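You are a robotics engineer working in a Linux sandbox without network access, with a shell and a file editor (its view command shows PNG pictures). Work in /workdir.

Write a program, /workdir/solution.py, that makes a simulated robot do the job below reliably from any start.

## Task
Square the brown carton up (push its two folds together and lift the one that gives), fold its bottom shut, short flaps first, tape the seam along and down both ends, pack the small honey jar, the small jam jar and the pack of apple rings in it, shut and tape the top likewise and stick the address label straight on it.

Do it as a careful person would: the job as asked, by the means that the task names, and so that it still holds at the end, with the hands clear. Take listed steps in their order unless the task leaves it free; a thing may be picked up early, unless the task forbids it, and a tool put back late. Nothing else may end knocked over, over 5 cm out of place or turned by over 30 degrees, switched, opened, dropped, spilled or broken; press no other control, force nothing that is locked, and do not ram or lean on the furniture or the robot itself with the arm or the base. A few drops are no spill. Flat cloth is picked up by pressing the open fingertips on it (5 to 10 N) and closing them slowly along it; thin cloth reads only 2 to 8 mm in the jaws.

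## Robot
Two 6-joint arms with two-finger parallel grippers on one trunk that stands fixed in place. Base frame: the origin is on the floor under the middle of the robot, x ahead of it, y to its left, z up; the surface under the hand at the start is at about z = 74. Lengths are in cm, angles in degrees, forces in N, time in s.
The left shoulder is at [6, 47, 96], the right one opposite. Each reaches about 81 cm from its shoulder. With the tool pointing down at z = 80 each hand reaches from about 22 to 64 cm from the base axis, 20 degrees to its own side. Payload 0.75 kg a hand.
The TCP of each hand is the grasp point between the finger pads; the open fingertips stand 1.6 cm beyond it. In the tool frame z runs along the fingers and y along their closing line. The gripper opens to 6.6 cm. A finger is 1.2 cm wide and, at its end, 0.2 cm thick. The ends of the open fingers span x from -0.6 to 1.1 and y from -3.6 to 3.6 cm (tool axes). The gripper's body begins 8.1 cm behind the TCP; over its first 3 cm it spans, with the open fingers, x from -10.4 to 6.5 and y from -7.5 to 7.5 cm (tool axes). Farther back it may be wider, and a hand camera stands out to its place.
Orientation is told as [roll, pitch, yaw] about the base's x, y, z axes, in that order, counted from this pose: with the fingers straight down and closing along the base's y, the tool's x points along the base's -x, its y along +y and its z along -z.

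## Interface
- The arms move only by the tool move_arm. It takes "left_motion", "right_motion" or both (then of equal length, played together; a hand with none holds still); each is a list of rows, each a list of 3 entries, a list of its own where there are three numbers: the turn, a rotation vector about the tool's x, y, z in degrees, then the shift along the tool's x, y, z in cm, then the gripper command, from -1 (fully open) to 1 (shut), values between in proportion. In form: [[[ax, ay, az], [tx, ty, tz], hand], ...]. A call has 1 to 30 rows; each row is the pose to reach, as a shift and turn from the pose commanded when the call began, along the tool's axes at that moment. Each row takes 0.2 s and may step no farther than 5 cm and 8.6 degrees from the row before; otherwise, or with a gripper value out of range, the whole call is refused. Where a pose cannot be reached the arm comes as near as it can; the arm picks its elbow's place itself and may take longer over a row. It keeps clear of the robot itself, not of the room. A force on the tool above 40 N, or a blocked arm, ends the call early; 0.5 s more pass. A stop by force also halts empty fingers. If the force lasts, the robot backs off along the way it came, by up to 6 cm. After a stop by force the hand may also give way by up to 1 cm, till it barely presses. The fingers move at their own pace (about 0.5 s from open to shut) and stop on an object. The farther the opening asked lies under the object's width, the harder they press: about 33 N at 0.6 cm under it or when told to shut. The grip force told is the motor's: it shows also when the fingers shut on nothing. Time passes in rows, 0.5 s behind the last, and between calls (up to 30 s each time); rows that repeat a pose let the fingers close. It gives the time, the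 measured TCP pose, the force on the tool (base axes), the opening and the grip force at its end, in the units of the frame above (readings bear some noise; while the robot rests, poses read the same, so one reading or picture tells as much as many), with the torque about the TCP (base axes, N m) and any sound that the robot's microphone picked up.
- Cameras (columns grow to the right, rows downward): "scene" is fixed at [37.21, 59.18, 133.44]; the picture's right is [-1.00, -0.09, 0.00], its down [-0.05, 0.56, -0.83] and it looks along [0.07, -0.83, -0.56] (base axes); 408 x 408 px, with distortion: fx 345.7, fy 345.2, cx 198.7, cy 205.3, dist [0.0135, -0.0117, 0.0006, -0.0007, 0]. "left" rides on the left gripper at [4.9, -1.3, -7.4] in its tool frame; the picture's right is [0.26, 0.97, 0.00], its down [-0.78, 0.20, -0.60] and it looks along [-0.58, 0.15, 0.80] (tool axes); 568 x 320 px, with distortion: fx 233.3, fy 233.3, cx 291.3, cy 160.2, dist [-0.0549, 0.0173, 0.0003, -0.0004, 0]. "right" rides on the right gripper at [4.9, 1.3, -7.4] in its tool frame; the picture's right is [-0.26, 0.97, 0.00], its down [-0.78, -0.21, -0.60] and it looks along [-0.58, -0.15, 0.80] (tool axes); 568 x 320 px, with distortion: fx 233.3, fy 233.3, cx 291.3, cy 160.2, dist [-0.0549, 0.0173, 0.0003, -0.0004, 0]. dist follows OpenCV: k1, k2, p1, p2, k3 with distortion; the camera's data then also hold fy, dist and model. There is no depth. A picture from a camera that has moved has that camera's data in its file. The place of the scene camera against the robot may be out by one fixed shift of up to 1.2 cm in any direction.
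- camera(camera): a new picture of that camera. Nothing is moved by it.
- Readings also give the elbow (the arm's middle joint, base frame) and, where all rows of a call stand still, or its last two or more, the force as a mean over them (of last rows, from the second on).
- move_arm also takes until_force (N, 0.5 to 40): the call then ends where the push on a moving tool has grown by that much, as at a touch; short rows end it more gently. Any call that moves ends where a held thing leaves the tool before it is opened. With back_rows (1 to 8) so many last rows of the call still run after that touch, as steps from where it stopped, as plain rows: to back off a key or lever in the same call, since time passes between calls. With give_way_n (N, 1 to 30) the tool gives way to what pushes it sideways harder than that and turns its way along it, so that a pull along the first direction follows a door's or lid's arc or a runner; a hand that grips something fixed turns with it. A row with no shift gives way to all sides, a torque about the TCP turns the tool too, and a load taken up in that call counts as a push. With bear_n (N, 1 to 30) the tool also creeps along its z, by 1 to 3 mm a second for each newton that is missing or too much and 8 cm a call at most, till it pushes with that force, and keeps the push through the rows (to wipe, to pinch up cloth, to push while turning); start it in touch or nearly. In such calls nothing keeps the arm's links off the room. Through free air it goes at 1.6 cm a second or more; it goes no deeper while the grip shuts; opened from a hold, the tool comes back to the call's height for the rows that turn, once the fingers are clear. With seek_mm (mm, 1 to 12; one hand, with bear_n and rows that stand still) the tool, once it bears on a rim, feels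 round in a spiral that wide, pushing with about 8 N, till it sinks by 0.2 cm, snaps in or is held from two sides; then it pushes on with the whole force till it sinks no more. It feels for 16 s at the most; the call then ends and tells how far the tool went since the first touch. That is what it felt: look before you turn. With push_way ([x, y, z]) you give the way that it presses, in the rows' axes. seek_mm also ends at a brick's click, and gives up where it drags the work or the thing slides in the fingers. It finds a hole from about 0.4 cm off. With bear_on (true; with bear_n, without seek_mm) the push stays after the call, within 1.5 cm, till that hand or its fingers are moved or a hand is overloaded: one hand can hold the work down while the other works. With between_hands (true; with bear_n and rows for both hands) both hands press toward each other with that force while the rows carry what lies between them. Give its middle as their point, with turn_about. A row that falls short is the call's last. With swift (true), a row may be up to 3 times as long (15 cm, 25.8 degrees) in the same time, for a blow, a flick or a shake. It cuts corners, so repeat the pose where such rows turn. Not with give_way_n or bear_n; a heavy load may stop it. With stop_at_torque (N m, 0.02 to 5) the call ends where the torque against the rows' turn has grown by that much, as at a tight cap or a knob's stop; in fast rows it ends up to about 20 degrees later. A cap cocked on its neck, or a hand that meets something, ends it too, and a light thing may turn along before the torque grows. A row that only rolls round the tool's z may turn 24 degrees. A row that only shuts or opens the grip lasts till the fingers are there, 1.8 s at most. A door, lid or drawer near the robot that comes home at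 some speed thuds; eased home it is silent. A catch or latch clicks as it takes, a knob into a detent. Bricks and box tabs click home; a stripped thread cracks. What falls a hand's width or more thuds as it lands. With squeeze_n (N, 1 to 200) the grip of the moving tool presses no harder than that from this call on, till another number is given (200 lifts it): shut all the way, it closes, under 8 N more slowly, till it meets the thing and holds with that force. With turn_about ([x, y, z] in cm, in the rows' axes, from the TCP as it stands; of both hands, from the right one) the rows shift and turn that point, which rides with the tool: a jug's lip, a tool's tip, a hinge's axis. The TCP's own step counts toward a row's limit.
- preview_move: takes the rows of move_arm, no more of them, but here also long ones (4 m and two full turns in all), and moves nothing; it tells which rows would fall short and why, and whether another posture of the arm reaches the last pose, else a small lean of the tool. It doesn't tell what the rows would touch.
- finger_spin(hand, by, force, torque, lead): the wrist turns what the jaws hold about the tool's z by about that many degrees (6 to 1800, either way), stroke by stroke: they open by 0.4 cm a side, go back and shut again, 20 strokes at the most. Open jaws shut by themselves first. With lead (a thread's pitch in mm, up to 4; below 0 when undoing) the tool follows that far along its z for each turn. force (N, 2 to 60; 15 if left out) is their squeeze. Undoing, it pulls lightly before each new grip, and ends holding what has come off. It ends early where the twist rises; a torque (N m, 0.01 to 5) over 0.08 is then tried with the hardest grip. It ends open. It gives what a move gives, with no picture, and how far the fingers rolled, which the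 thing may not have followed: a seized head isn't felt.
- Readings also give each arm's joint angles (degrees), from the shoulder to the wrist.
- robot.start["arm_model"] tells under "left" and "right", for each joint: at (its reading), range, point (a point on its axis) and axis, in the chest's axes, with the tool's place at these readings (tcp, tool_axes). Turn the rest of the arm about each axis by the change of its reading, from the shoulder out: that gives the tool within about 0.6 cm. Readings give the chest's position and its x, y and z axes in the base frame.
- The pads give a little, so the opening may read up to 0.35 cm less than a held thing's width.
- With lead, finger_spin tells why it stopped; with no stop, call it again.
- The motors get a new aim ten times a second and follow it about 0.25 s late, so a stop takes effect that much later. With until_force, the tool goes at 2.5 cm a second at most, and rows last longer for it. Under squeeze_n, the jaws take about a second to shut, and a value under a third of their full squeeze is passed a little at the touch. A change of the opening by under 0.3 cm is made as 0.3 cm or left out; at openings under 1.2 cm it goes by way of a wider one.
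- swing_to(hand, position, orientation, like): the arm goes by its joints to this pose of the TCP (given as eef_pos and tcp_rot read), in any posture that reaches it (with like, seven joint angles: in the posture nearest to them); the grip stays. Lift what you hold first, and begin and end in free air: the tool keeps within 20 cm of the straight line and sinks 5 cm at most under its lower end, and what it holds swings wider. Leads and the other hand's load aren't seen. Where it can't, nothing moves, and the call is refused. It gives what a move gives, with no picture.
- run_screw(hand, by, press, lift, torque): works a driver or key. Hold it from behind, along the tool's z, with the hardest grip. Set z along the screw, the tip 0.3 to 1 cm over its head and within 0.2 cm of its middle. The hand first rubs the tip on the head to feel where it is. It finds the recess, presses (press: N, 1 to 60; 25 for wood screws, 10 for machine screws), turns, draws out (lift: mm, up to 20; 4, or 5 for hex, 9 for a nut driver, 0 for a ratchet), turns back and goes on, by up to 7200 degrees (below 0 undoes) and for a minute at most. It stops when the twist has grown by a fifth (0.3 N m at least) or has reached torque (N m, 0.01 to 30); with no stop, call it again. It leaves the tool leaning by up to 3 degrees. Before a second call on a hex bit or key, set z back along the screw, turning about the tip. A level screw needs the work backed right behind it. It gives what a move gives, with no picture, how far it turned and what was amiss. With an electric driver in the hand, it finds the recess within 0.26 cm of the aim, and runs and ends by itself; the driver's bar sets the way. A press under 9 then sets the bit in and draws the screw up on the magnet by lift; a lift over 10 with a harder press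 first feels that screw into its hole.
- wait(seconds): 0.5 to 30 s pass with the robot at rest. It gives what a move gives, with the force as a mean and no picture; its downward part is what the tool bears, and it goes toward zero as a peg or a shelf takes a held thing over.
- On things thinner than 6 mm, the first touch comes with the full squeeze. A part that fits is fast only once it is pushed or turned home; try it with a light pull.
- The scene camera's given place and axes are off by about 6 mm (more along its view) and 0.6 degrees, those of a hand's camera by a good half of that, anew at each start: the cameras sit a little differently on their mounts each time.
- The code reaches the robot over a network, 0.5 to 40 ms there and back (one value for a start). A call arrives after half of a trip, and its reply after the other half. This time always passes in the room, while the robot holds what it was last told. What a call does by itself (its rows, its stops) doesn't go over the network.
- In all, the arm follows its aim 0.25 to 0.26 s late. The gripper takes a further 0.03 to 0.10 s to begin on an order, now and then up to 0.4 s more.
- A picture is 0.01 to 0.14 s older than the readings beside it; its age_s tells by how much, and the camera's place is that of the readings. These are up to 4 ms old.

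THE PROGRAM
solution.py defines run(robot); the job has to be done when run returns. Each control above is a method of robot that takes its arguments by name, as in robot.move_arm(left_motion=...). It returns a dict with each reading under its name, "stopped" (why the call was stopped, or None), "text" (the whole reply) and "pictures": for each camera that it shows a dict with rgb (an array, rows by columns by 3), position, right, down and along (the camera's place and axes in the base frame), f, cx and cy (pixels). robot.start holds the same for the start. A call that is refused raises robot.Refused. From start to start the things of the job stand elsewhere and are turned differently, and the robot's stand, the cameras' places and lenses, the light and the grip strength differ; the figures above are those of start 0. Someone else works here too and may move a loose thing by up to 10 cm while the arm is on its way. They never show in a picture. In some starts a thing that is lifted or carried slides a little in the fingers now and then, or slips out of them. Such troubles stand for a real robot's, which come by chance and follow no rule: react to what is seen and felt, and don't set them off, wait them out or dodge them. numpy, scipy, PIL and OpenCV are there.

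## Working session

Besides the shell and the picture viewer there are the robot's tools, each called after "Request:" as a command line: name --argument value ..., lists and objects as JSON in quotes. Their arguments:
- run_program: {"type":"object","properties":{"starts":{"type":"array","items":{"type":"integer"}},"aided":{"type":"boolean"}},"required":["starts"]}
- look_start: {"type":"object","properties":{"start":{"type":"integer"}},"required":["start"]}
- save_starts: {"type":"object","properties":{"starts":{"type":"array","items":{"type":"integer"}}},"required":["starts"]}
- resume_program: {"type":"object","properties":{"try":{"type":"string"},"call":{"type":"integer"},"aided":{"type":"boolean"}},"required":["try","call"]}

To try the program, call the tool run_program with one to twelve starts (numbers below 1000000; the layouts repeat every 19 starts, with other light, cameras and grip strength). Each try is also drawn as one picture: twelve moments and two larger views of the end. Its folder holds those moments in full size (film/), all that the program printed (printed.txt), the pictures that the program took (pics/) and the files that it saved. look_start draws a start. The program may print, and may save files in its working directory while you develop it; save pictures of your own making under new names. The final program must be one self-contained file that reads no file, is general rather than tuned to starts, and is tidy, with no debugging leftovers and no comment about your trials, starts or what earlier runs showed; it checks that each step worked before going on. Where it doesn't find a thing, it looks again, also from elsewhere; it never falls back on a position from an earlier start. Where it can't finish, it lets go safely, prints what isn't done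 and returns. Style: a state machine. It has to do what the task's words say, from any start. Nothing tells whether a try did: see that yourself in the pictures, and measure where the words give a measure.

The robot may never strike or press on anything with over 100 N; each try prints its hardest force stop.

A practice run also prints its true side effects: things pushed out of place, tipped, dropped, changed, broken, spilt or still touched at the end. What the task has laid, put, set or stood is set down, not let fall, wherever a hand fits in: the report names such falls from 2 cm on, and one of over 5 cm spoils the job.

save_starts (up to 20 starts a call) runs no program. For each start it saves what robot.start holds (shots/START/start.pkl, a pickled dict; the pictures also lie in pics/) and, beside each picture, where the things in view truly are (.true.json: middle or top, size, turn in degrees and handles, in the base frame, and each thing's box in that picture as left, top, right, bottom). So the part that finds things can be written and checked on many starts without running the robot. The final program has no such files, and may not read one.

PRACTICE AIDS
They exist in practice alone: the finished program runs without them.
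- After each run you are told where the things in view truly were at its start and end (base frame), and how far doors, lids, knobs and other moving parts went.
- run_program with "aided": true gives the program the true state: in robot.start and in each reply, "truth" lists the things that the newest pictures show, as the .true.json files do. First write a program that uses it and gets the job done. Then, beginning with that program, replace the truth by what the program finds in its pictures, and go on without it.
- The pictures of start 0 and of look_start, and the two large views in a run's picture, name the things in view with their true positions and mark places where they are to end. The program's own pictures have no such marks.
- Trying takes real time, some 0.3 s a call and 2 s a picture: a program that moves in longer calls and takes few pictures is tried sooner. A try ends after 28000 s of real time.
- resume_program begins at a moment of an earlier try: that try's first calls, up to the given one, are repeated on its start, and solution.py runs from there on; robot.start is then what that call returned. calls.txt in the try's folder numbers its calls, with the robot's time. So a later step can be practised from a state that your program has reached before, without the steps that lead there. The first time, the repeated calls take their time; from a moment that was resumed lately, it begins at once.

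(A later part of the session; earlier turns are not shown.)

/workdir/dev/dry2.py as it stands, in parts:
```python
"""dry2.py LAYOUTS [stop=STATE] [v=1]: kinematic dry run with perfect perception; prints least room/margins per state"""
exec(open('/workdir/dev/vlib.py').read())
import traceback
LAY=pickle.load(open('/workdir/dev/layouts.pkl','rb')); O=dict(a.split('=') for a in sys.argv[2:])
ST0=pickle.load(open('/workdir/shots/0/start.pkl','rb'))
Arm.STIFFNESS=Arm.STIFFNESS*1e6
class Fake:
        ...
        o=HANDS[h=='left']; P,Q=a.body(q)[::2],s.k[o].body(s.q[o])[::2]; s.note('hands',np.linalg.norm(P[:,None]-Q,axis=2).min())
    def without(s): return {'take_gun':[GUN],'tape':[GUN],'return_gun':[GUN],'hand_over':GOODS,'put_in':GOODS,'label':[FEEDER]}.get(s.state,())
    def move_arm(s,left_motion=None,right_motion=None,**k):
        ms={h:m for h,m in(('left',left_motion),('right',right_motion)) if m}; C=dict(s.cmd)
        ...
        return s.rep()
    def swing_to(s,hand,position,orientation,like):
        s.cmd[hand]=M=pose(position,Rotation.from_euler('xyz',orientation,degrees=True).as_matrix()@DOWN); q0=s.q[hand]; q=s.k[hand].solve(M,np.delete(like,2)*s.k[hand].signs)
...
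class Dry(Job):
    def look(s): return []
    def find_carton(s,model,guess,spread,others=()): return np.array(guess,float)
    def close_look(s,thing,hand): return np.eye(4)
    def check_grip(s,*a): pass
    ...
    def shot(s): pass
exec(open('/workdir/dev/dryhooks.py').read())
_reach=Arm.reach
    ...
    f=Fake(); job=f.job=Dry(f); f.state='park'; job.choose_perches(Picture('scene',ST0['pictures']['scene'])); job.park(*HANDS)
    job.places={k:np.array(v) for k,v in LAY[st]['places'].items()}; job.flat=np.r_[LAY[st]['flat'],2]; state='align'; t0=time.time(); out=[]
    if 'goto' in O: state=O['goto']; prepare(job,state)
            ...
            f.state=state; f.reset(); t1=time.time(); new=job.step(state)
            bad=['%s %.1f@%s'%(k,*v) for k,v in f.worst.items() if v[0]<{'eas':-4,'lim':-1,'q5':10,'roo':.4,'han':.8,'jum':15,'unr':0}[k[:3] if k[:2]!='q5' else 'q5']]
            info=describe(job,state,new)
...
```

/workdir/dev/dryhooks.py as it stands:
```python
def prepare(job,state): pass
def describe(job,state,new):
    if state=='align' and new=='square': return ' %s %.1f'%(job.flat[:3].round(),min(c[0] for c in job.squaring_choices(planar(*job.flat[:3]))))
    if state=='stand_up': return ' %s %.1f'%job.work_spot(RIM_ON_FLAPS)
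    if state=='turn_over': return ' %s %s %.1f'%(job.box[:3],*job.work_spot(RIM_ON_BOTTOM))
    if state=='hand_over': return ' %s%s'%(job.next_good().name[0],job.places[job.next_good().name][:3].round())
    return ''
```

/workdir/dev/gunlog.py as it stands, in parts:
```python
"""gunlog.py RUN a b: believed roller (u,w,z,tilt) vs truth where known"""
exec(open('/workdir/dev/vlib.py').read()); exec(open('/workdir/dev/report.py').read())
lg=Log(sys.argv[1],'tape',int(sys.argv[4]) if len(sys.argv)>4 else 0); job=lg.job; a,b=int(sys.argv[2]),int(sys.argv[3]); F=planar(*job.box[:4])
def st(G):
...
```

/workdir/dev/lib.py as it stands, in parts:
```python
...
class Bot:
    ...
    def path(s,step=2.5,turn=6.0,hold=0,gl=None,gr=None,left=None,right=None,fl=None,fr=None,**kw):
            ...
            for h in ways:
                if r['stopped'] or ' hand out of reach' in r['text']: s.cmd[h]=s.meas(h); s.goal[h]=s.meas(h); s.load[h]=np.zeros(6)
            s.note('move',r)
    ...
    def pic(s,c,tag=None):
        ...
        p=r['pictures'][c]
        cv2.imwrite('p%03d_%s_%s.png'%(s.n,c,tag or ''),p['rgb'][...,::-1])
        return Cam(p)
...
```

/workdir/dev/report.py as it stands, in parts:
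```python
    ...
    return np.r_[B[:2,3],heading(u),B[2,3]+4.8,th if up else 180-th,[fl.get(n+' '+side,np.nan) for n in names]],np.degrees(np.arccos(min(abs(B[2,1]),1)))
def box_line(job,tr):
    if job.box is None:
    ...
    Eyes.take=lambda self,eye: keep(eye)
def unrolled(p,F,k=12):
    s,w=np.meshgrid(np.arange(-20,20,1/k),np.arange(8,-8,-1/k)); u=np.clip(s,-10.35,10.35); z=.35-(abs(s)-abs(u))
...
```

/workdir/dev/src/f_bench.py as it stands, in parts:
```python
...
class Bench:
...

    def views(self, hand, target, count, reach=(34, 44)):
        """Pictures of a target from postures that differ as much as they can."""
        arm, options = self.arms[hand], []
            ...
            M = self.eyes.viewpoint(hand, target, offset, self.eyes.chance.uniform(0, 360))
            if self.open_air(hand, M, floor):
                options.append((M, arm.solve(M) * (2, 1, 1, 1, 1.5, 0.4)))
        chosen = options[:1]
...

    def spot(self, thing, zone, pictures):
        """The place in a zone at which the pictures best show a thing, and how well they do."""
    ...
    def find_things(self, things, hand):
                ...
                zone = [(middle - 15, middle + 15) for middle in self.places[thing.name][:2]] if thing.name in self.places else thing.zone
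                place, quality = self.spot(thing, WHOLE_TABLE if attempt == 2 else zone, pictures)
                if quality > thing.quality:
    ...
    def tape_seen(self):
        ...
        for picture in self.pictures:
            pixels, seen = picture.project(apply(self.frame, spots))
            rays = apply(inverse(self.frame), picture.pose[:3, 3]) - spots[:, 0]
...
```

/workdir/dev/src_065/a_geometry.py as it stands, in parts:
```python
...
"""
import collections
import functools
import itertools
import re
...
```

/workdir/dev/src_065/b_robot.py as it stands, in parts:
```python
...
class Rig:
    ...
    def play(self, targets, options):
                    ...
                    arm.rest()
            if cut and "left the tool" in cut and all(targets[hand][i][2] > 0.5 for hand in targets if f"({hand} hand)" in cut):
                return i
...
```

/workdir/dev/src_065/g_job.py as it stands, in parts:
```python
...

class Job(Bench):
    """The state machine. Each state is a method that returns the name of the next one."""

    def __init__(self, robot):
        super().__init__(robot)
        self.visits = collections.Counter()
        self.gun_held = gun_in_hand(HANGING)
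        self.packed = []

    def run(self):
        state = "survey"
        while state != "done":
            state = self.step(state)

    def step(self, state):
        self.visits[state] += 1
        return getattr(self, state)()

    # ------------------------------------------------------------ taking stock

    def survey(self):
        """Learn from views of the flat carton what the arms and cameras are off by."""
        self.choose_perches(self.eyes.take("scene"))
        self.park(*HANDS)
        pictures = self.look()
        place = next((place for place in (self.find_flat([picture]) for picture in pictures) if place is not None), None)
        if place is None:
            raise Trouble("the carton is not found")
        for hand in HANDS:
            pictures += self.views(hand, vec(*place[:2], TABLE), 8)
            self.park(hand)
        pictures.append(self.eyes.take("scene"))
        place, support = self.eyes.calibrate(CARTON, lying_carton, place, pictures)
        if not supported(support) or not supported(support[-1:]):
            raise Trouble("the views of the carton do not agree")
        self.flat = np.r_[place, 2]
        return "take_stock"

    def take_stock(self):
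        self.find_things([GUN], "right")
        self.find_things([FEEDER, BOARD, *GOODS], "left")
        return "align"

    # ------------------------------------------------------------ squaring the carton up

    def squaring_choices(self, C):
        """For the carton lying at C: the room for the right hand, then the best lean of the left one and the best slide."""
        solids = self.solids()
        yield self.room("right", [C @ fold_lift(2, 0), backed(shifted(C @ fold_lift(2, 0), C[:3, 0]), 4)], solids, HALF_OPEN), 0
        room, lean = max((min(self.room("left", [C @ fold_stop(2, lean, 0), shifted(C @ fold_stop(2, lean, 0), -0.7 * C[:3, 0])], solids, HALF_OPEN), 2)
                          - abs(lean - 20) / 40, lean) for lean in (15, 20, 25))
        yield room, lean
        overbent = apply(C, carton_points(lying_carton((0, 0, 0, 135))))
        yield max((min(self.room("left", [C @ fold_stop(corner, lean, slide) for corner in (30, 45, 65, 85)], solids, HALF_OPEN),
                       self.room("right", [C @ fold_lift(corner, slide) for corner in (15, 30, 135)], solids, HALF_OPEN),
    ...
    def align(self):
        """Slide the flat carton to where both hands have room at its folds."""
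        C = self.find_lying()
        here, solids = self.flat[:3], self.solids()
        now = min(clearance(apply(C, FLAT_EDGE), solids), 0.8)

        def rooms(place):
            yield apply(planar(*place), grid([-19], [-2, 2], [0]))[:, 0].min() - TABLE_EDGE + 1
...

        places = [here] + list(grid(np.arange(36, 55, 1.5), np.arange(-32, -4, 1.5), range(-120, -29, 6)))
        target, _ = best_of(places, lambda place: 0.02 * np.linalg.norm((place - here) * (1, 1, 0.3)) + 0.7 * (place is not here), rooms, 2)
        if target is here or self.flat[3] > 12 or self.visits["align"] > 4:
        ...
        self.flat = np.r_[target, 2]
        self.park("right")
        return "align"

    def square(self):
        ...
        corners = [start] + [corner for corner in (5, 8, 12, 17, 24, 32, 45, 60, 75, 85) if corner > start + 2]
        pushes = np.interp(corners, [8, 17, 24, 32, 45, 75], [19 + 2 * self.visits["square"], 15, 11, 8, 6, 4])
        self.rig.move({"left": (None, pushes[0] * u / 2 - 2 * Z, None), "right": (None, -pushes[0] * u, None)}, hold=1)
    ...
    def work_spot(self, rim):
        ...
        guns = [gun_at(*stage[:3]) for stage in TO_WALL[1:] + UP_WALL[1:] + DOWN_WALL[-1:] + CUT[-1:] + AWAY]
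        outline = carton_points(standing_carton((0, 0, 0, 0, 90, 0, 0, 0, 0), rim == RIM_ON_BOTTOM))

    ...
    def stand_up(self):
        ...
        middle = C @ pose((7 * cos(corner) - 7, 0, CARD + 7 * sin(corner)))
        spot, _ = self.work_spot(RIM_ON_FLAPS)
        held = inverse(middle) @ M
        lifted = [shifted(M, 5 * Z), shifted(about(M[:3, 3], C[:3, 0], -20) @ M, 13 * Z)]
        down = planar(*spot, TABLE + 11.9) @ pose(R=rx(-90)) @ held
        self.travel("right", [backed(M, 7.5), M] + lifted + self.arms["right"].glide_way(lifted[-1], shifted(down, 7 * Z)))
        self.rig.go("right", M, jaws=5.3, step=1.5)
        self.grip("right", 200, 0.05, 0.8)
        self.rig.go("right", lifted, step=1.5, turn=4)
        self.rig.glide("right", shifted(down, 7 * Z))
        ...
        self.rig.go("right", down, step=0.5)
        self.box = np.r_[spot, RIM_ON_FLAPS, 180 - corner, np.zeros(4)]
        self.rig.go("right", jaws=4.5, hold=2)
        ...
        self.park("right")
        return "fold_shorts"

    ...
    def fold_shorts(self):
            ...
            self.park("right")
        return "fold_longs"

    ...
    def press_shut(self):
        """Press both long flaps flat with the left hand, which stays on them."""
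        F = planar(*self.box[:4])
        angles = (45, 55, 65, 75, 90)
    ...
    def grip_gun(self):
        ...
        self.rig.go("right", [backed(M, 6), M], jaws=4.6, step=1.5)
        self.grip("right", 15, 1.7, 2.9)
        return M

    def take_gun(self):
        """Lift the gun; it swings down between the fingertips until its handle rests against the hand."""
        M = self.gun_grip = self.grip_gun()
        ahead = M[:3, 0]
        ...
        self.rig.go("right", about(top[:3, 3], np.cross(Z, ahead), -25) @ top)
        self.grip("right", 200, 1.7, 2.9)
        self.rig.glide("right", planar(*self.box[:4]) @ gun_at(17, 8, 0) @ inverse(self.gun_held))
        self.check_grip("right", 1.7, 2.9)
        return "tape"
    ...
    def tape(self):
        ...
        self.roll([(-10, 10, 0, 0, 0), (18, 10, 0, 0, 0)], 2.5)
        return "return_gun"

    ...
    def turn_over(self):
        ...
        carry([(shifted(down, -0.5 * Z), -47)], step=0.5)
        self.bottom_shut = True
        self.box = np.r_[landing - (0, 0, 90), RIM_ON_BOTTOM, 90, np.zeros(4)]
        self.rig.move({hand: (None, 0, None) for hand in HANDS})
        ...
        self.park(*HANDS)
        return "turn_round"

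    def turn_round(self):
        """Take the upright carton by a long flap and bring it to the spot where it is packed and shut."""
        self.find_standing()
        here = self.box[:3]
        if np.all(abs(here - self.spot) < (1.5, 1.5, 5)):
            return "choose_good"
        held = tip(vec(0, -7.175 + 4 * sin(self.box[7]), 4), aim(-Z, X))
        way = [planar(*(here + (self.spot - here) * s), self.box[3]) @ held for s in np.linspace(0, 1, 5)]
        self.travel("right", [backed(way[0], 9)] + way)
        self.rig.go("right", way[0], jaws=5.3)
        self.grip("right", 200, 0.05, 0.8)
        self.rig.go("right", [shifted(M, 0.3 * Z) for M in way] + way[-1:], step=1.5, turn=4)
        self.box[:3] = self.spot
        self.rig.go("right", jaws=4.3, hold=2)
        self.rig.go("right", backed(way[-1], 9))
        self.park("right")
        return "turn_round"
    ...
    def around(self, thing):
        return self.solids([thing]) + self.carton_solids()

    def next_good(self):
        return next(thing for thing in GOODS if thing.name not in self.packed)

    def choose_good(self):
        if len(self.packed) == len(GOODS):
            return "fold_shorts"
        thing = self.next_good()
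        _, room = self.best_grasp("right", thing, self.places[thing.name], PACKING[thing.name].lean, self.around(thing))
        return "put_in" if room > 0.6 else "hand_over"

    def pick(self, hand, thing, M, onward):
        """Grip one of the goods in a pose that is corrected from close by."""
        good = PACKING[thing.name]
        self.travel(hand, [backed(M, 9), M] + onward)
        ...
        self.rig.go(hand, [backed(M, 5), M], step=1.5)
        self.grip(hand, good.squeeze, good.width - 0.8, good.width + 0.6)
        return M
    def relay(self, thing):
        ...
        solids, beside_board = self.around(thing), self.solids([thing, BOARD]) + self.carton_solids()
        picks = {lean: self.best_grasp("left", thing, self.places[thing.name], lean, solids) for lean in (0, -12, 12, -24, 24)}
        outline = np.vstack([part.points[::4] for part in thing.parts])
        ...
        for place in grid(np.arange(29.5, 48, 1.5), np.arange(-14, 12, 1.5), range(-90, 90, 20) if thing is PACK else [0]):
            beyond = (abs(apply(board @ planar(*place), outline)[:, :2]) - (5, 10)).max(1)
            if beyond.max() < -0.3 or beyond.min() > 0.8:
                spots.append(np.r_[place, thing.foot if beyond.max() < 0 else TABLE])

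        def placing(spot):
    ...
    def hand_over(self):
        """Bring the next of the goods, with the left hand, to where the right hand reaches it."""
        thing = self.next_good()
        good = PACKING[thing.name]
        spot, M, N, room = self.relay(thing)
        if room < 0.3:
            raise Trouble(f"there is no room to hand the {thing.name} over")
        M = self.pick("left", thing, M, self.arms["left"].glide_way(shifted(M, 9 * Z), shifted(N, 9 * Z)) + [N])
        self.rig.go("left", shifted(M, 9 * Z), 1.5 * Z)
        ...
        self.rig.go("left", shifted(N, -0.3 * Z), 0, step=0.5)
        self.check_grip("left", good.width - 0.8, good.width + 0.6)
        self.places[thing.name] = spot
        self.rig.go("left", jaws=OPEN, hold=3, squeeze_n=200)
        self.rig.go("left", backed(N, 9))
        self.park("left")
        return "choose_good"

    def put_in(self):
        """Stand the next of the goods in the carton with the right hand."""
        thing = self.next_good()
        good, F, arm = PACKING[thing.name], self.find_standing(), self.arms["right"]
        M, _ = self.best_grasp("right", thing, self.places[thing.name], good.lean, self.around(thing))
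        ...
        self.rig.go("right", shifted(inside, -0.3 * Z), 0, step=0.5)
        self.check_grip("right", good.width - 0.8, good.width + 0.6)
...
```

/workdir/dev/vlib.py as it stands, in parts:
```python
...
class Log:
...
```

```bash
cd /workdir; cat > /tmp/e.py <<'E'
exec(open('/workdir/dev/ed.py').read())
import re
p='/workdir/dev/src/g_job.py'; s=open(p).read()
s=s.replace('self.box[:4])','self.box[:4])').replace('planar(*self.box[:4])','self.frame').replace('self.box','self.carton').replace('self.flat','self.carton')
open(p,'w').write(s)
sub('f','def spot(self, thing','def best_match(self, thing'); sub('f','self.spot(thing,','self.best_match(thing,')
sub('f','''def views(self, hand, target, count, reach=(34, 44)):
        """Pictures of a target from postures that differ as much as they can."""''','''def views(self, hand, target, count, reach=(34, 44), side=Z):
        """Pictures of a target's side from postures that differ as much as they can."""''')
sub('f','if self.open_air(hand, M, floor):\n                options.append((M, arm','if unit(offset) @ side > 0.4 and self.open_air(hand, M, floor):\n                options.append((M, arm')
sub('g','''

class Job(Bench):''','''STEPS = ("the carton is not squared up", "its bottom is not taped shut", "the goods are not all packed", "its top is not taped shut",
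         "the label is not stuck on")
MOST_VISITS = collections.defaultdict(lambda: 8, assess=90, recover=16, align=24, choose_good=30, hand_over=12, put_in=12, fold_short=14, survey=4)


class Job(Bench):''')
method('g','__init__','''
    def __init__(self, robot):
        super().__init__(robot)
        self.visits = collections.Counter()
        self.spot = None  # where the standing carton is worked on
        self.gun_home = None
        self.gun_held = gun_in_hand(HANGING)
        self.strips = 0  # laid on the side that is up
        self.taped = 0  # sides
        self.good = None  # the one that is being packed
        self.packed = []
        self.lost = set()  # things that have fallen out of a hand
''')
method('g','step','''
    def step(self, state):
        self.visits[state] += 1
        if self.visits[state] > MOST_VISITS[state]:
            print(f"{state}: tried too often")
            return "give_up"
        try:
            return getattr(self, state)()
        except Exception as trouble:
            print(f"{state}: {trouble}")
            return "recover"

    def assess(self):
        """Look at the carton and choose the step that it needs next."""
        if self.carton is None:
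            return "survey"
        if self.gun_home is None or self.lost:
            return "take_stock"
        self.find_carton()
        if self.lying:
            return "stand_up" if self.carton[3] > 82 else "align"
        upright = on_bottom(self.carton)
        if self.taped > upright:
            return "take_label" if upright else "turn_over"
        packing = upright and len(self.packed) < len(GOODS)
        if self.carton[NEAR_LONG] < 25 and np.any(abs(self.carton[:3] - self.spot) > vec(1.5, 1.5, 5) * (1 if packing else 1.7)):
            return "turn_round"
        if packing:
            return "choose_good"
        if self.carton[SHORTS].min() < 35:
            return "fold_short"
        if self.carton[FAR_LONG] < 25:
            return "fold_far_long"
        return "fold_near_long" if self.carton[NEAR_LONG] < 25 else "press_shut"

    def recover(self):
        """After a setback: put back what is still held, and draw both hands away."""
        for hand, hold in list(self.holds.items()):
            if not self.holding(hand):
                if hold.what in (thing.name for thing in THINGS):
                    self.lost.add(hold.what)
                del self.holds[hand]
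            elif hold.what == GUN.name:
                return "return_gun"
            else:
                self.put_back(hand)
        for hand in HANDS:
            self.withdraw(hand)
        if self.perches:
            self.park(*HANDS)
        return "assess"

    def put_back(self, hand):
        """Set what a hand holds down where the hand took it."""
        M, here = self.holds[hand].pose, self.arms[hand].tool
        if distance(here, M)[0] > 3:
            height = max(here[2, 3], M[2, 3] + 8, 102 if self.holds[hand].what in PACKING else 0)
            self.rig.go(hand, shifted(here, Z * (height - here[2, 3])), 0)
            self.rig.glide(hand, shifted(M, Z * (height - M[2, 3])))
            self.rig.go(hand, shifted(M, 2 * Z))
        self.rig.go(hand, M, 0, step=0.5)
        self.release(hand, self.arms[hand].gap + 3)

    def give_up(self):
        """Let go of everything as gently as can be, and tell what is not done."""
        for hand in HANDS:
            with contextlib.suppress(Trouble):
                if self.holding(hand):
                    self.lay_gun_down() if self.holds[hand].what == GUN.name else self.put_back(hand)
            with contextlib.suppress(Trouble):
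                self.withdraw(hand)
        done = (self.carton is not None and not self.lying, self.taped > 0, len(self.packed) == len(GOODS), self.taped > 1, False)
        print("Not finished:", "; ".join(step for step, is_done in zip(STEPS, done) if not is_done))
        return "done"
''')
sub('a','import collections\n','import collections\nimport contextlib\n')
sub('g','self.carton = np.r_[place, 2]\n        return "take_stock"','self.carton = self.before = np.r_[place, 2]\n        return "take_stock"')
method('g','take_stock','''
    def take_stock(self):
        """Find the things that have not been seen yet or have fallen."""
        for hand, things in (("right", [GUN]), ("left", [FEEDER, BOARD, *GOODS])):
            wanted = [thing for thing in things if thing.name in self.lost or thing.name not in [*self.places, *self.packed]]
            if wanted:
                self.find_things(wanted, hand)
        if self.gun_home is None:
            self.gun_home = self.places[GUN.name]
        self.lost.clear()
        return "assess"
''')
sub('g','''        C = self.find_lying()
        here, solids''','''        if self.carton[3] > 12 or self.visits["align"] > 4 + 3 * self.visits["square"]:
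            return "square"
        C = self.frame
        here, solids''')
sub('g','''        places = [here] + list(grid(np.arange(36, 55, 1.5), np.arange(-32, -4, 1.5), range(-120, -29, 6)))
''','''        places = [here] + [place for place in grid(np.arange(36, 55, 1.5), np.arange(-32, -4, 1.5), range(-120, -29, 6))
                           if np.any(abs(place - here) > (1, 1, 6))]
''')
sub('g','if target is here or self.carton[3] > 12 or self.visits["align"] > 4:','if target is here:')
sub('g','''        self.carton = np.r_[target, 2]
        self.park("right")
        return "align"''','''        self.carton = np.r_[target, 2]
        self.park("right")
        return "assess"''')
sub('g','''        C = self.find_lying()
        start, u = self.carton[3], C[:3, 0]
        if start > 82:
            return "stand_up"
''','''        C, start = self.frame, self.carton[3]
        u = C[:3, 0]
''')
sub('g','[19 + 2 * self.visits["square"], 15','[19 + 2 * min(self.visits["square"], 4), 15')
sub('g','''        self.park(*HANDS)
        return "square"''','''        self.park(*HANDS)
        return "assess"''')
sub('g','carton_points(standing_carton((0, 0, 0, 0, 90, 0, 0, 0, 0), rim == RIM_ON_BOTTOM))','carton_points(standing_carton(vec(0, 0, 0, rim, 90, 0, 0, 0, 0))) - rim * Z')
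sub('g','C, corner = planar(*self.carton[:3]), self.carton[3]','C, corner = self.frame, self.carton[3]')
sub('g','spot, _ = self.work_spot(RIM_ON_FLAPS)','self.spot, _ = self.work_spot(RIM_ON_FLAPS)')
sub('g','down = planar(*spot, TABLE + 11.9)','down = planar(*self.spot, TABLE + 11.9)')
sub('g','''        self.grip("right", 200, 0.05, 0.8)
        self.rig.go("right", lifted''','''        self.grip("right", "carton", 200, 0.05, 0.8)
        self.rig.go("right", lifted''')
sub('g','''        self.carton = np.r_[spot, RIM_ON_FLAPS, 180 - corner, np.zeros(4)]
        self.rig.go("right", jaws=4.5, hold=2)
        self.rig.go("right", shifted(down, 9 * Z))
        self.park("right")
        return "fold_shorts"''','''        self.carton = np.r_[self.spot, RIM_ON_FLAPS, 180 - corner, np.zeros(4)]
        self.release("right", 4.5)
        self.rig.go("right", shifted(down, 9 * Z))
        self.park("right")
        return "assess"''')
method('g','fold_shorts','''
    def fold_short(self):
        """Hook a short flap that still stands and bend it well over."""
        F, end, angles = self.frame, 1 if self.carton[FAR_SHORT] < 35 else -1, np.linspace(0, 104, 18)
        way = [F @ short_hook(end, angle) for angle in angles]
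        self.travel("right", [shifted(way[0], 6 * Z)] + way[::6])
        self.rig.go("right", shifted(way[0], Z), jaws=0, hold=1)
        self.rig.go("right", way[0], -7 * Z, step=0.5)
        self.rig.go("right", way, [-Z * np.interp(angle, [10, 40], [7, 3]) - 2 * end * cos(angle) * F[:3, 0] for angle in angles], step=0.5)
        self.rig.wait(3)
        self.rig.go("right", shifted(way[-1], 13 * Z), 0)
        self.carton[FAR_SHORT if end > 0 else NEAR_SHORT] = 55
        self.park("right")
        return "assess"
''')
method('g','fold_longs','''
    def wedge(self, hand, side):
        """Lay a hand across a long flap and wedge that inward. Returns the way back."""
        F, angles = self.frame, np.linspace(0, 82, 21)
        way = [F @ long_ramp(side, angle) for angle in angles]
        back = -way[0][:3, 2]
        self.travel(hand, [shifted(way[0], 4 * back + 6 * Z)] + way[::5])
        self.rig.go(hand, shifted(way[0], 1.2 * Z), jaws=0, hold=1)
        self.rig.go(hand, way[0], -8 * Z, step=0.5)
        self.rig.go(hand, way, [-Z * np.interp(angle, [30, 70], [11, 6]) - 2 * side * cos(angle) * F[:3, 1] for angle in angles], step=0.5)
        self.carton[SHORTS] = 84
        self.carton[FAR_LONG if side > 0 else NEAR_LONG] = 46
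        return [shifted(way[i], 1.5 * Z) for i in (16, 12, 8)] + [shifted(way[8], 7 * back + 7 * Z)]

    def fold_far_long(self):
        """Hold both short flaps down with the right hand and fold the far long one over them with the left."""
        F = self.frame
        self.travel("right", [F @ shorts_hold(12), F @ shorts_hold(0)])
        self.rig.go("right", F @ shorts_hold(5))
        self.rig.go("right", F @ shorts_hold(-0.1, -4.6), -5 * Z, step=0.5)
        back = self.wedge("left", 1)
        self.rig.go("right", [F @ shorts_hold(10, -3), F @ shorts_hold(14, 4)], 0)
        self.rig.wait(4)
        self.rig.go("left", back, 0, step=1.5)
        self.park(*HANDS)
        return "assess"

    def fold_near_long(self):
        back = self.wedge("right", -1)
        self.rig.wait(4)
        self.rig.go("right", back, 0, step=1.5)
        self.park("right")
        return "assess"
''')
sub('g','''        self.carton[5:] = 90
        self.find_standing()
        return "take_gun"''','''        self.carton[LONGS + SHORTS] = 90
        self.find_carton()
        if self.miss("left")[2] > 1 or self.carton[LONGS].min() < 75:
            raise Trouble("the flaps do not lie flat")
        return "take_gun"''')
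sub('g','''        self.grip("right", 15, 1.7, 2.9)
        return M''','''        self.grip("right", GUN.name, 15, 1.7, 2.9)
        return M''')
sub('g','M = self.gun_grip = self.grip_gun()','M = self.grip_gun()')
sub('g','self.grip("right", 200, 1.7, 2.9)','self.rig.go("right", hold=6, squeeze_n=200)\n        self.gun_held = gun_in_hand(HANGING)')
sub('g','self.check_grip("right", 1.7, 2.9)','self.check_grip("right")')
method('g','tape','''
    def roller(self):
        return apply(inverse(self.frame) @ self.arms["right"].tool @ self.gun_held, NOSE)

    def tape(self):
        """Run the tape up the far end, along the seam and down the near end, and cut it."""
        F = self.frame
        self.roll(TO_WALL[:1], 1.5)
        self.see_gun()
        self.roll(TO_WALL, 1.5)
        self.strips += 1
        self.roll(ON_WALL, 0.4, hold=3)
        wall = self.roller()[0]
        self.roll(UP_WALL)
        for z in (1.3, 2, 2.7):
            self.roll([(11.3, z, -65, -5, 4)])
            if self.roller()[0] < wall - 0.65:
                break
        self.roll(ONTO_TOP)
        self.rig.go("left", shifted(self.arms["left"].goal, 4 * Z), 0, step=1)
        self.rig.go("left", [F @ side_hold(4), F @ side_hold(1.2)], jaws=0)
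        self.rig.go("left", F @ side_hold(0.6), -12 * Z, step=0.5)
        self.roll(ALONG_TOP)
        self.roll(DOWN_WALL)
        self.roll(CUT)
        self.roll(AWAY, 1.5)
        return "return_gun"
''')
method('g','return_gun','''
    def lay_gun_down(self):
        """Set the gun's nose down and lay the gun back where it lay at first."""
        M, angles = planar(*self.gun_home) @ inverse(planar(*self.places[GUN.name])) @ self.holds["right"].pose, np.arange(56, -1, -8)
        way = [shifted(M, M[:3, 0] * (19.7 - 19.7 * cos(angle) + 2.9 * sin(angle)) + Z * (19.7 * sin(angle) + 2.9 * cos(angle) - 2.9)) for angle in angles]
        self.rig.glide("right", shifted(way[0], 6 * Z), force=3 * Z)
        self.rig.go("right", way, [Z * angle / 20 for angle in angles], step=1)
        self.places[GUN.name] = self.gun_home
        self.release("right", 4.6)
        self.rig.go("right", backed(M, 10))

    def return_gun(self):
        """Take both hands off the carton and put the gun back."""
        F, M, (u, w, z) = self.frame, self.arms["right"].tool, self.roller()
        beside = abs(u) < 20 and abs(w) < 10
        if beside and z < 6:
            away = 3 * np.sign(u) * F[:3, 0] * (z < 0.5)
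            self.rig.go("right", [shifted(M, away), shifted(M, away + (7 - z) * Z)], 3 * Z, step=1.5)
        self.withdraw("left")
        self.park("left")
        if beside:
            self.roll([(max(u, -10), 10, 0, 0, 0), (18, 10, 0, 0, 0)], 2.5)
        self.lay_gun_down()
        self.park("right")
        return "check_tape"

    def check_tape(self):
        """See whether the tape lies all along the seam and down both ends; if not, another strip is laid."""
        if self.strips:
            self.find_carton()
            self.pictures += self.views("right", apply(self.frame, (10, 0, 0)), 1, (30, 40), self.frame[:3, 0])
            self.park("right")
            seen = self.tape_seen() > 0.07
            if seen.all() or self.strips > 1 and seen[2:-2].all():
                self.taped, self.strips = self.taped + 1, 0
            else:
                print("check_tape: the tape is incomplete")
                self.before[LONGS] = 46
        return "assess"
''')
sub('g','''        self.bottom_shut = True
''','')
sub('g','''        self.park(*HANDS)
        return "turn_round"''','''        self.park(*HANDS)
        return "assess"''')
method('g','turn_round','''
    def turn_round(self):
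        """Take the standing carton by a long flap and bring it to the spot where it is worked on."""
        here = self.carton[:3]
        held = tip(vec(0, -7.175 + 4 * sin(self.carton[NEAR_LONG]), 4), aim(-Z, X))
        way = [planar(*(here + (self.spot - here) * s), self.carton[3]) @ held for s in np.linspace(0, 1, 5)]
        self.travel("right", [backed(way[0], 9)] + way)
        self.rig.go("right", way[0], jaws=5.3)
        self.grip("right", "carton", 200, 0.05, 0.8)
        self.rig.go("right", [shifted(M, 0.3 * Z) for M in way] + way[-1:], step=1.5, turn=4)
        self.carton[:3] = self.spot
        self.release("right", 4.3)
        self.rig.go("right", backed(way[-1], 9))
        self.park("right")
        return "assess"
''')
method('g','next_good','XXX'); sub('g','XXX\n\n','')
method('g','choose_good','''
    def choose_good(self):
        """Take the first of the goods that the right hand reaches or can be handed."""
        for self.good in (thing for thing in GOODS if thing.name not in self.packed):
            if self.best_grasp("right", self.good, self.places[self.good.name], PACKING[self.good.name].lean, self.around(self.good))[1] > 0.6:
                return "put_in"
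            if self.relay(self.good)[-1] > 0.3:
                return "hand_over"
        raise Trouble("there is no room to hand the goods over")
''')
sub('g','self.grip(hand, good.squeeze, good.width - 0.8','self.grip(hand, thing.name, good.squeeze, good.width - 0.8')
sub('g','for lean in (0, -12, 12, -24, 24)}','for lean in (0, -12, 12, -24, 24, -34, 34)}')
sub('g','''            beyond = (abs(apply(board @ planar(*place), outline)[:, :2]) - (5, 10)).max(1)
            if beyond.max() < -0.3 or beyond.min() > 0.8:
                spots.append(np.r_[place, thing.foot if beyond.max() < 0 else TABLE])
''','''            beyond = (abs(apply(board @ planar(*place), outline)[:, :2]) - (5, 10)).max(1)
            if beyond.max() < 0.5 or beyond.min() > 0.8:
                spots.append(np.r_[place, thing.foot if beyond.max() < 0.5 else TABLE])
''')
sub('g','''        """Bring the next of the goods, with the left hand, to where the right hand reaches it."""
        thing = self.next_good()
        good = PACKING[thing.name]
        spot, M, N, room = self.relay(thing)
        if room < 0.3:
            raise Trouble(f"there is no room to hand the {thing.name} over")
''','''        """Bring the chosen thing, with the left hand, to where the right hand reaches it."""
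        thing = self.good
        spot, M, N, _ = self.relay(thing)
''')
sub('g','''        self.check_grip("left", good.width - 0.8, good.width + 0.6)
        self.places[thing.name] = spot
        self.rig.go("left", jaws=OPEN, hold=3, squeeze_n=200)
        self.rig.go("left", backed(N, 9))
        self.park("left")
        return "choose_good"''','''        self.check_grip("left")
        self.places[thing.name] = spot
        self.release("left", OPEN)
        self.rig.go("left", backed(N, 9))
        self.park("left")
        return "assess"''')
sub('g','''        """Stand the next of the goods in the carton with the right hand."""
        thing = self.next_good()
        good, F, arm = PACKING[thing.name], self.find_standing(), self.arms["right"]''','''        """Stand the chosen thing in the carton with the right hand."""
        thing = self.good
        good, F, arm = PACKING[thing.name], self.frame, self.arms["right"]''')
sub('g','self.check_grip("right", good.width - 0.8, good.width + 0.6)','self.check_grip("right")')
sub('g','''        self.rig.go("right", jaws=arm.gap + 1.2, hold=3, squeeze_n=200)
''','''        self.release("right", arm.gap + 1.2)
''')
sub('g','''        self.park("right")
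        return "choose_good"
''','''        self.park("right")
        return "assess"
''')
method('g','shot','XXX'); sub('g','\n\nXXX','')
method('g','label','''
    # ------------------------------------------------------------ labelling

    def take_label(self):
        """Pinch the label's free end and draw it off the feeder."""
        self.find_things([FEEDER], "left")
        L = planar(*self.places[FEEDER.name]) @ pose(7.5 * Z, rz(90))
        M, N, back = L @ LABEL_PINCH, self.frame @ LABEL_SPOT @ LABEL_PINCH, -L[:3, 0]
        self.travel("left", [shifted(M, 5 * back + 2 * Z), M, shifted(N, 8 * Z), N])
        self.rig.go("left", shifted(M, 4 * back), jaws=3, hold=1)
        self.rig.go("left", M, step=0.7, hold=1)
        self.rig.go("left", jaws=0, hold=6)
        self.rig.go("left", [shifted(M, 4 * back + Z), shifted(M, 9 * back + 2 * Z)], step=0.5)
        self.rig.go("left", shifted(M, 9 * back + 12 * Z))
        self.rig.glide("left", shifted(N, 9 * Z))
        return "stick_label"

    def see_label(self):
        """How the label has shifted and turned between the left fingertips."""
        pinch = self.arms["left"].tool @ inverse(LABEL_PINCH) @ pose(-3.3 * X)
        seat, _, support = fit(LABEL, lambda seat: [pinch @ pose((*seat[:2], 0), rz(seat[2]) @ ry(seat[3])) @ pose(3.3 * X)], (0, 0, 0, 30),
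                               (0.7, 0.7, 6, 8), self.look(), reaches=(9, 6, 4, 3, 3))
        return pose(-3.3 * X) @ planar(*seat[:3], 0) @ pose(3.3 * X) if supported(support) else np.eye(4)

    def stick_label(self):
        """Lay the label on the top, far end first, and press it down."""
        target = self.frame @ LABEL_SPOT
        N, ahead = target @ inverse(self.see_label()) @ LABEL_PINCH, target[:3, 0]
        self.rig.go("left", [shifted(N, height * Z + ahead * (8.1 - np.sqrt(8.1 ** 2 - min(height, 3.5) ** 2))) for height in (6, 4, 2.5, 1.2, 0.3)], step=0.5)
        self.travel("right", [target @ label_press(1, 5), target @ label_press(-4, 0)])
        self.rig.go("right", target @ label_press(1, 1), jaws=3, hold=1)
        self.dab(target, [3.8, 2.2, 0.6])
        self.rig.go("left", jaws=1.5, hold=2)
        self.rig.go("left", shifted(N, 0.3 * Z - 4 * ahead), step=0.5)
        self.rig.go("left", shifted(N, 8 * Z - 9 * ahead))
        self.park("left")
        self.dab(target, [-1, -2.5, -4])
        self.withdraw("right")
        self.park("right")
        return "check_label"

    def dab(self, target, spots):
        """Press the right fingertips on some spots of the label, and leave them on the last."""
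        stages = [stage for x in spots for stage in ((x, 1, 0), (x, 0, 0), (x, 0, 6), (x, 0, 6), (x, 0, 0), (x, 1, 0))][:-2]
        M = self.arms["right"].goal
        self.rig.go("right", [shifted(M, Z)] + [target @ label_press(x, height) for x, height, _ in stages], [0 * Z] + [-push * Z for *_, push in stages], step=0.8)

    def check_label(self):
        self.find_carton()
        place, _, support = fit(LABEL, lambda place: [self.frame @ LABEL_SPOT @ planar(*place, 0)], (0, 0, 0), (2, 2, 8), self.pictures)
        if not supported(support):
            raise Trouble("the label is not on the carton")
        print(f"Done. The label lies {abs(place[2]):.0f} degrees off the seam's direction.")
        return "done"
''')
E
python3 /tmp/e.py && python3 dev/build.py && grep -n "find_lying\|find_standing\|bottom_shut\|next_good" dev/src/*.py; python3 -m pyflakes --version
```

```text
python3.13: No module named pyflakes
```

```bash
cd /workdir; cat > dev/harness.py <<'E'
import pickle,sys,time,copy,traceback,warnings; warnings.simplefilter('ignore')
sys.path.insert(0,'/workdir/dev')
import lib as L
cv2.setNumThreads(1)
_print=print; _full=open('full.txt','w')
def say(*a): _print(*a,file=_full,flush=True)
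def print(*a,**k):
    e=sys.exc_info()
    if e[0]: say('   at',[(x.name,x.lineno) for x in traceback.extract_tb(e[2])][1:6],'' if issubclass(e[0],Trouble) else 'BUG %r'%e[1])
    say('>>',*a)
    if 'quiet' not in OPTIONS: _print(str(a[0])[:100])
np.set_printoptions(precision=1,suppress=True,linewidth=170)
class Proxy:
    def __init__(s,robot,n=0):
        s.r=robot; s.start=robot.start; s.Refused=robot.Refused; s.n=n; s.log=[]; s.truth=robot.start.get('truth',[]); s.seen={}; s.fresh={}; s.last=robot.start; s.state=''; s.heard=''
    def __getattr__(s,name):
        def f(**k):
            s.n+=1
            try: r=getattr(s.r,name)(**k)
            except s.Refused as e: say('  !!',s.n,name,'refused',str(e)[:150]); raise
            if 'clock' in r: s.last=r
            if 'truth' in r:
                s.truth=r['truth']
                if name=='camera':
                    for t in s.truth:
                        o=s.seen.get(t['name'])
                        if o and 'centre' in t and not t['name'].endswith(('flap','wall')) and np.linalg.norm(np.subtract(o['centre'],t['centre']))>1.5: say('     moved',s.n,t['name'],f0(o['centre']),f0(t['centre']),f0(t.get('size',[])),t.get('yaw'))
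                    s.seen.update({t['name']:t for t in s.truth}); s.fresh.update({t['name']:t for t in s.truth})
            if name in('move_arm','swing_to'): s.fresh={}
            fr=sys._getframe(1); who=[]
            while fr:
                if isinstance(fr.f_locals.get('self'),Job) and fr.f_code.co_name not in('step','g'): who.append('%s:%d'%(fr.f_code.co_name,fr.f_lineno))
                fr=fr.f_back
            e=dict(kind='pic' if name=='camera' else name,n=s.n,t=time.time(),reply={a:b for a,b in r.items() if a not in('text','pictures')},last={a:b for a,b in s.last.items() if a not in('text','pictures','truth')},who=who,state=s.state,cam=k.get('camera'))
            if name!='camera': e['reply'].pop('truth',0)
            else:
                d=r['pictures'][k['camera']]; e['file']='p%03d_%s_%s.png'%(s.n,k['camera'],s.state); cv2.imwrite(e['file'],d['rgb'][...,::-1]); e['reply']['pictures']={k['camera']:{a:b for a,b in d.items() if a!='rgb'}}
            e['goal']={h:a.goal for h,a in s.job.arms.items()}; e['load']={h:a.load for h,a in s.job.arms.items()}
            if len(s.log): s.log[-1].update(goal=e['goal'],load=e['load'],tool={h:a.tool for h,a in s.job.arms.items()})
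            s.log.append(e)
            x=[l for l in r.get('text','').split('\n') if l.startswith(('stopped','heard')) or 'out of reach' in l]
            s.heard+=''.join(w.strip()[0] for l in x if l.startswith('heard') for w in l[6:].split(',') if w.strip() in('rip','snap'))+('.' if s.state=='tape' and name=='move_arm' else '')
            x=[l for l in x if not re.fullmatch(r'heard: (rip|snap|, )*',l) and not('left the tool' in l and s.state=='turn_over')]
            if x: say('  !!',s.n,who[-1] if who else '',re.sub(r' \(the readings.*|the force on the tool passed its limit|stopped in ','',' | '.join(x))[:130])
            return r
        return f
def snapshot(job):
    return dict(job={k:v for k,v in vars(job).items() if k not in('rig','arms','eyes','pictures','visits','good')},visits=dict(job.visits),good=job.good and job.good.name,holds={h:tuple(v) for h,v in job.holds.items()},
        arms={h:vars(a) for h,a in job.arms.items()},eyes={k:v for k,v in vars(job.eyes).items() if k not in('rig','arms')},seen=job.rig.robot.seen)
exec(open('/workdir/dev/report.py').read())
def run(robot):
    snap=pickle.load(open(OPTIONS['resume'],'rb')) if 'resume' in OPTIONS else None
    px=Proxy(robot,snap['n'] if snap else 0); state='survey'
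    if snap: px.start=snap['start']; px.seen=snap['seen']
    job=px.job=Job(px); hook_job(job,px); t0=time.time()
    if snap: restore(job,snap); state=OPTIONS.get('goto',snap['state']); px.last=snap['last']
    else: pickle.dump(px.start,open('start.pkl','wb'))
    def dump():
        d=snapshot(job); d['job'].pop('holds'); pickle.dump(dict(d,n=px.n,state=state,start=dict(px.start,pictures={k:dict(v,rgb=None) for k,v in px.start['pictures'].items()}),last={a:b for a,b in px.last.items() if a!='pictures'}),open('snap_%04d_%s.pkl'%(px.n,state),'wb'))
        pickle.dump(px.log,open('log.pkl','wb'))
    try:
        if 'exp' in OPTIONS:
            exec(open('/workdir/'+OPTIONS['exp']).read(),globals()); px.state='exp'; state=experiment(job,px) or 'done'
        while state not in('done',OPTIONS.get('stop')):
            if time.time()-t0>60*float(OPTIONS.get('minutes',75)): print('OUT OF TIME'); break
            dump(); px.state=state; new=job.step(state)
            try: report(job,px,state,new,time.time()-t0)
            except Exception: traceback.print_exc(file=_full)
            state=new
    except Exception as e: print('CRASH',px.n,state,repr(e)[:90])
    finally: dump()
E
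cat > /tmp/e.py <<'E'
import re
p='/workdir/dev/report.py'; s=open(p).read()
a=s.index('def box_line'); b=s.index('def unrolled')
s=s[:a]+'''def restore(job,snap):
    vars(job).update(snap['job']); vars(job.eyes).update(snap['eyes'])
    if 'visits' in snap: job.visits.update(snap['visits']); job.good=next((t for t in GOODS if t.name==snap['good']),None); job.holds={h:Hold(*v) for h,v in snap['holds'].items()}
    else: job.carton=job.before=job.flat if job.box is None else job.box
    for h,a in job.arms.items(): vars(a).update(snap['arms'][h])
def box_line(job,tr):
    if job.lying:
        B,th,_=true_box(job,tr)
        if B is None: return ''
        c=B[:3,3]-B[:3,0]*(7*cos(th)-7); t=vec(c[0],c[1],heading(B[:3,0]),th); e=job.carton-t
        return ' true%s%s'%(f1(t),' ERR%s'%f1(e) if np.any(abs(e)>(.5,.5,1.5,3)) else '')
    t=true_standing(job,tr,job.carton[2])
    if t is None: return ''
    t,tilt=t; e=job.carton-t
    return ' true%s%s%s%s'%(f1(t[:3]),f0(t[4:]),' TILT%.0f'%tilt if tilt>3 else '',' ERR%s%s'%(f1(e[:4]),f0(e[4:])) if np.any(abs(e)>(.5,.5,1.5,.6,3,12,12,12,12)) else '')
def thing_err(job,n,t):
    p=job.places[n]; return vec(*(p[:2]-apply(job.dev_T,t['centre'])[:2]),0 if 'jar' in n else wrap(p[2]-t['yaw']-heading(job.dev_T[:,0]),180))
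def report(job,px,state,new,t):
    s='%d %.0fm %s>%s'%(px.n,t/60,state,new)
    if px.seen and job.carton is not None:
        if state=='survey':
            B,_=tb(px.seen); job.dev_T=planar(*job.carton[:3])@inverse(planar(B[0,3],B[1,3],heading(B[:3,0]))); s+=' off%s'%f1(job.carton[:3]-(B[0,3],B[1,3],heading(B[:3,0])))
        if state=='take_stock':
            for n in job.places:
                if TRUE[n] in px.seen:
                    e=thing_err(job,n,px.seen[TRUE[n]])
                    if abs(e*(1,1,.2)).max()>.5: s+=' ERR %s%s'%(n.split()[0],f1(e))
        if state=='check_label' and 'address label' in px.fresh:
            t=px.fresh['address label']; s+=' label%s yaw%.1f'%(f1(apply(inverse(job.frame@LABEL_SPOT)@job.dev_T,t['centre'])),wrap(t['yaw']+heading(job.dev_T[:,0])-job.carton[2]+90,180))
    if state=='tape': s+=' '+px.heard; px.heard=''
    if state in('check_tape','check_label') and job.pictures:
        cv2.imwrite('tape_%d.png'%px.n,np.hstack([unrolled(p,job.frame,9) for p in job.pictures]))
        if state=='check_tape': s+=' '+f0(100*job.tape_seen())
    say(s+''.join(px.notes)); px.notes.clear()
def hook_job(job,px):
    """prints the error of each carton measurement"""
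    px.notes=[]; f=type(job).find_carton
    def g(self,*a,**k):
        try: return f(self,*a,**k)
        finally:
            if px.seen and hasattr(job,'dev_T'):
                try: px.notes.append(box_line(job,px.fresh))
                except Exception as e: px.notes.append(repr(e))
    type(job).find_carton=g
'''+s[b:]
open(p,'w').write(s)
p='/workdir/dev/vlib.py'; s=open(p).read()
s=s.replace("s.job=job=Job(s); vars(job).update(snap['job']); vars(job.eyes).update(snap['eyes']); job.rig.wait=lambda t:None\n        for h,a in job.arms.items(): vars(a).update(snap['arms'][h])","s.dir='/workdir/runs/%s/'%run; s.job=job=Job(s); restore(job,snap); job.rig.wait=lambda t:None")
s=s.replace("    def camera(s,camera): return s.e['reply']\n    def pic(s,e):\n        if not","    def camera(s,camera):\n        r=s.e['reply']\n        return dict(r,pictures={camera:dict(r['pictures'][camera],rgb=cv2.imread(s.dir+s.e['file'])[...,::-1])}) if 'file' in s.e else r\n    def pic(s,e):\n        if not")
s=s[:s.index('def unrolled')]+"exec(open('/workdir/dev/report.py').read())\n"
open(p,'w').write(s)
p='/workdir/dev/dry2.py'; s=open(p).read()
s=s.replace("    def find_carton(s,model,guess,spread,others=()): return np.array(guess,float)\n","    def find_carton(s): s.carton=np.array(s.carton,float); s.before=s.carton.copy()\n    def tape_seen(s): return np.ones(14)\n    def see_label(s): return np.eye(4)\n    def check_label(s): return 'done'\n    def step(s,state): s.visits[state]+=1; assert s.visits[state]<60; return getattr(s,state)()\n")
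s=s.replace("job.flat=np.r_[LAY[st]['flat'],2]; state='align'","job.carton=np.r_[LAY[st]['flat'],2]; job.gun_home=job.places[GUN.name]; job.eyes.take=lambda eye:None; state='assess'")
s=s.replace("'label':[FEEDER]","'take_label':[FEEDER]")
open(p,'w').write(s)
open('/workdir/dev/dryhooks.py','w').write('''def prepare(job,state): pass
def describe(job,state,new):
    if state=='align' and new=='square': return ' %s %.1f'%(job.carton[:3].round(),min(c[0] for c in job.squaring_choices(job.frame)))
    if state=='stand_up' and abs(job.spot-(39,-17,-50)).max()>0: return ' %s %.1f'%job.work_spot(RIM_ON_FLAPS)
    if state=='turn_over': return ' %s'%job.carton[:3]
    if state=='hand_over': return ' %s%s'%(job.good.name[0],job.places[job.good.name][:3].round())
    return ''
''')
E
python3 /tmp/e.py; sed -i "s/'roo':.4/'roo':-0.1/" dev/dry2.py; time bash dev/dryall.sh 2>&1 | cut -c1-500
```

```text
0 align [51 -18 -72] 1.9 | turn_over [40 -18 -130] | hand_over h[36 1 0] | hand_over j[34 1 0] | hand_over p[30 -0 -90] n=356
1 align [42 -20 -48] 1.6 | turn_over [41 -19 -130] | hand_over j[34 4 0] | hand_over p[34 4 10] n=341
2 align [44 -24 -48] 1.9 | turn_over [40 -26 -115] | hand_over h[40 2 0] n=332
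3 align [51 -12 -66] 1.5 | turn_over [39 -17 -125] | hand_over h[32 1 0] | hand_over j[34 1 0] | hand_over p[34 2 -70] n=354
4 align [42 -10 -48] 0.7 | square [q5l 9.0@1486] | stand_up [39 -16 -50] 2.0 | turn_over [36 -21 -135] | hand_over h[32 1 0] | hand_over j[34 1 0] | hand_over p[34 2 -70] n=357
5 align [42 -22 -84] 2.0 | turn_over [39 -19 -125] | hand_over h[32 1 0] | hand_over j[34 1 0] | hand_over p[34 2 -70] n=361
6 align [50 -14 -72] 1.9 | turn_over [41 -16 -130] | hand_over h[36 1 0] | hand_over j[34 1 0] | hand_over p[32 2 -10] n=354
7 align [44 -22 -48] 1.8 | turn_over [40 -20 -125] | hand_over h[36 1 0] | hand_over j[34 1 0] | hand_over p[31 -0 -10] n=355
8 align [44 -22 -90] 1.5 | turn_over [41 -18 -135] | hand_over h[31 1 0] | hand_over j[31 -0 0] | hand_over p[31 1 -70] n=357
9 align [42 -26 -48] 1.6 | turn_over [42 -26 -110] [jumpl 11.1@1754] | hand_over h[40 2 0] n=333
10 align [51 -10 -78] 0.1 | square [rooml -0.5@1486, roomr -0.6@1476] | turn_over [38 -16 -135] | hand_over h[36 1 0] | hand_over j[34 1 0] | hand_over p[32 2 -30] n=354
11 align [44 -8 -102] 0.9 | turn_over [39 -17 -125] | hand_over h[32 1 0] | hand_over j[34 1 0] | hand_over p[34 2 -70] n=359
12 align [44 -23 -48] 1.8 | turn_over [38 -17 -125] | hand_over h[32 1 0] | hand_over j[34 1 0] | hand_over p[34 2 -70] n=354
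13 align [43 -15 -107] 0.7 | turn_over [38 -17 -125] | hand_over h[32 1 0] | hand_over j[34 1 0] | hand_over p[34 2 -70] n=349
14 align [42 -18 -48] 1.7 | turn_over [39 -18 -125] | hand_over h[32 1 0] | hand_over j[34 1 0] | hand_over p[34 2 -30] n=352
15 align [44 -14 -48] 0.9 | turn_over [37 -19 -125] | hand_over h[32 1 0] | hand_over j[34 1 0] | hand_over p[34 2 -70] n=355
16 align [40 -26 -48] 0.6 | square [roomr -0.2@1476] | stand_up [38 -20 -46] 2.0 | turn_over [44 -23 -125] | hand_over h[43 -0 0] | hand_over p[34 1 -30] n=346
17 align [44 -24 -48] 1.8 | turn_over [38 -18 -125] | hand_over h[32 1 0] | hand_over j[34 1 0] | hand_over p[34 2 -70] n=355
18 align [51 -11 -72] 1.8 | turn_over [39 -17 -125] | hand_over h[32 1 0] | hand_over j[34 1 0] | hand_over p[34 2 -70] n=353
real	1m14.195s
user	2m20.138s
sys	0m0.272s
```

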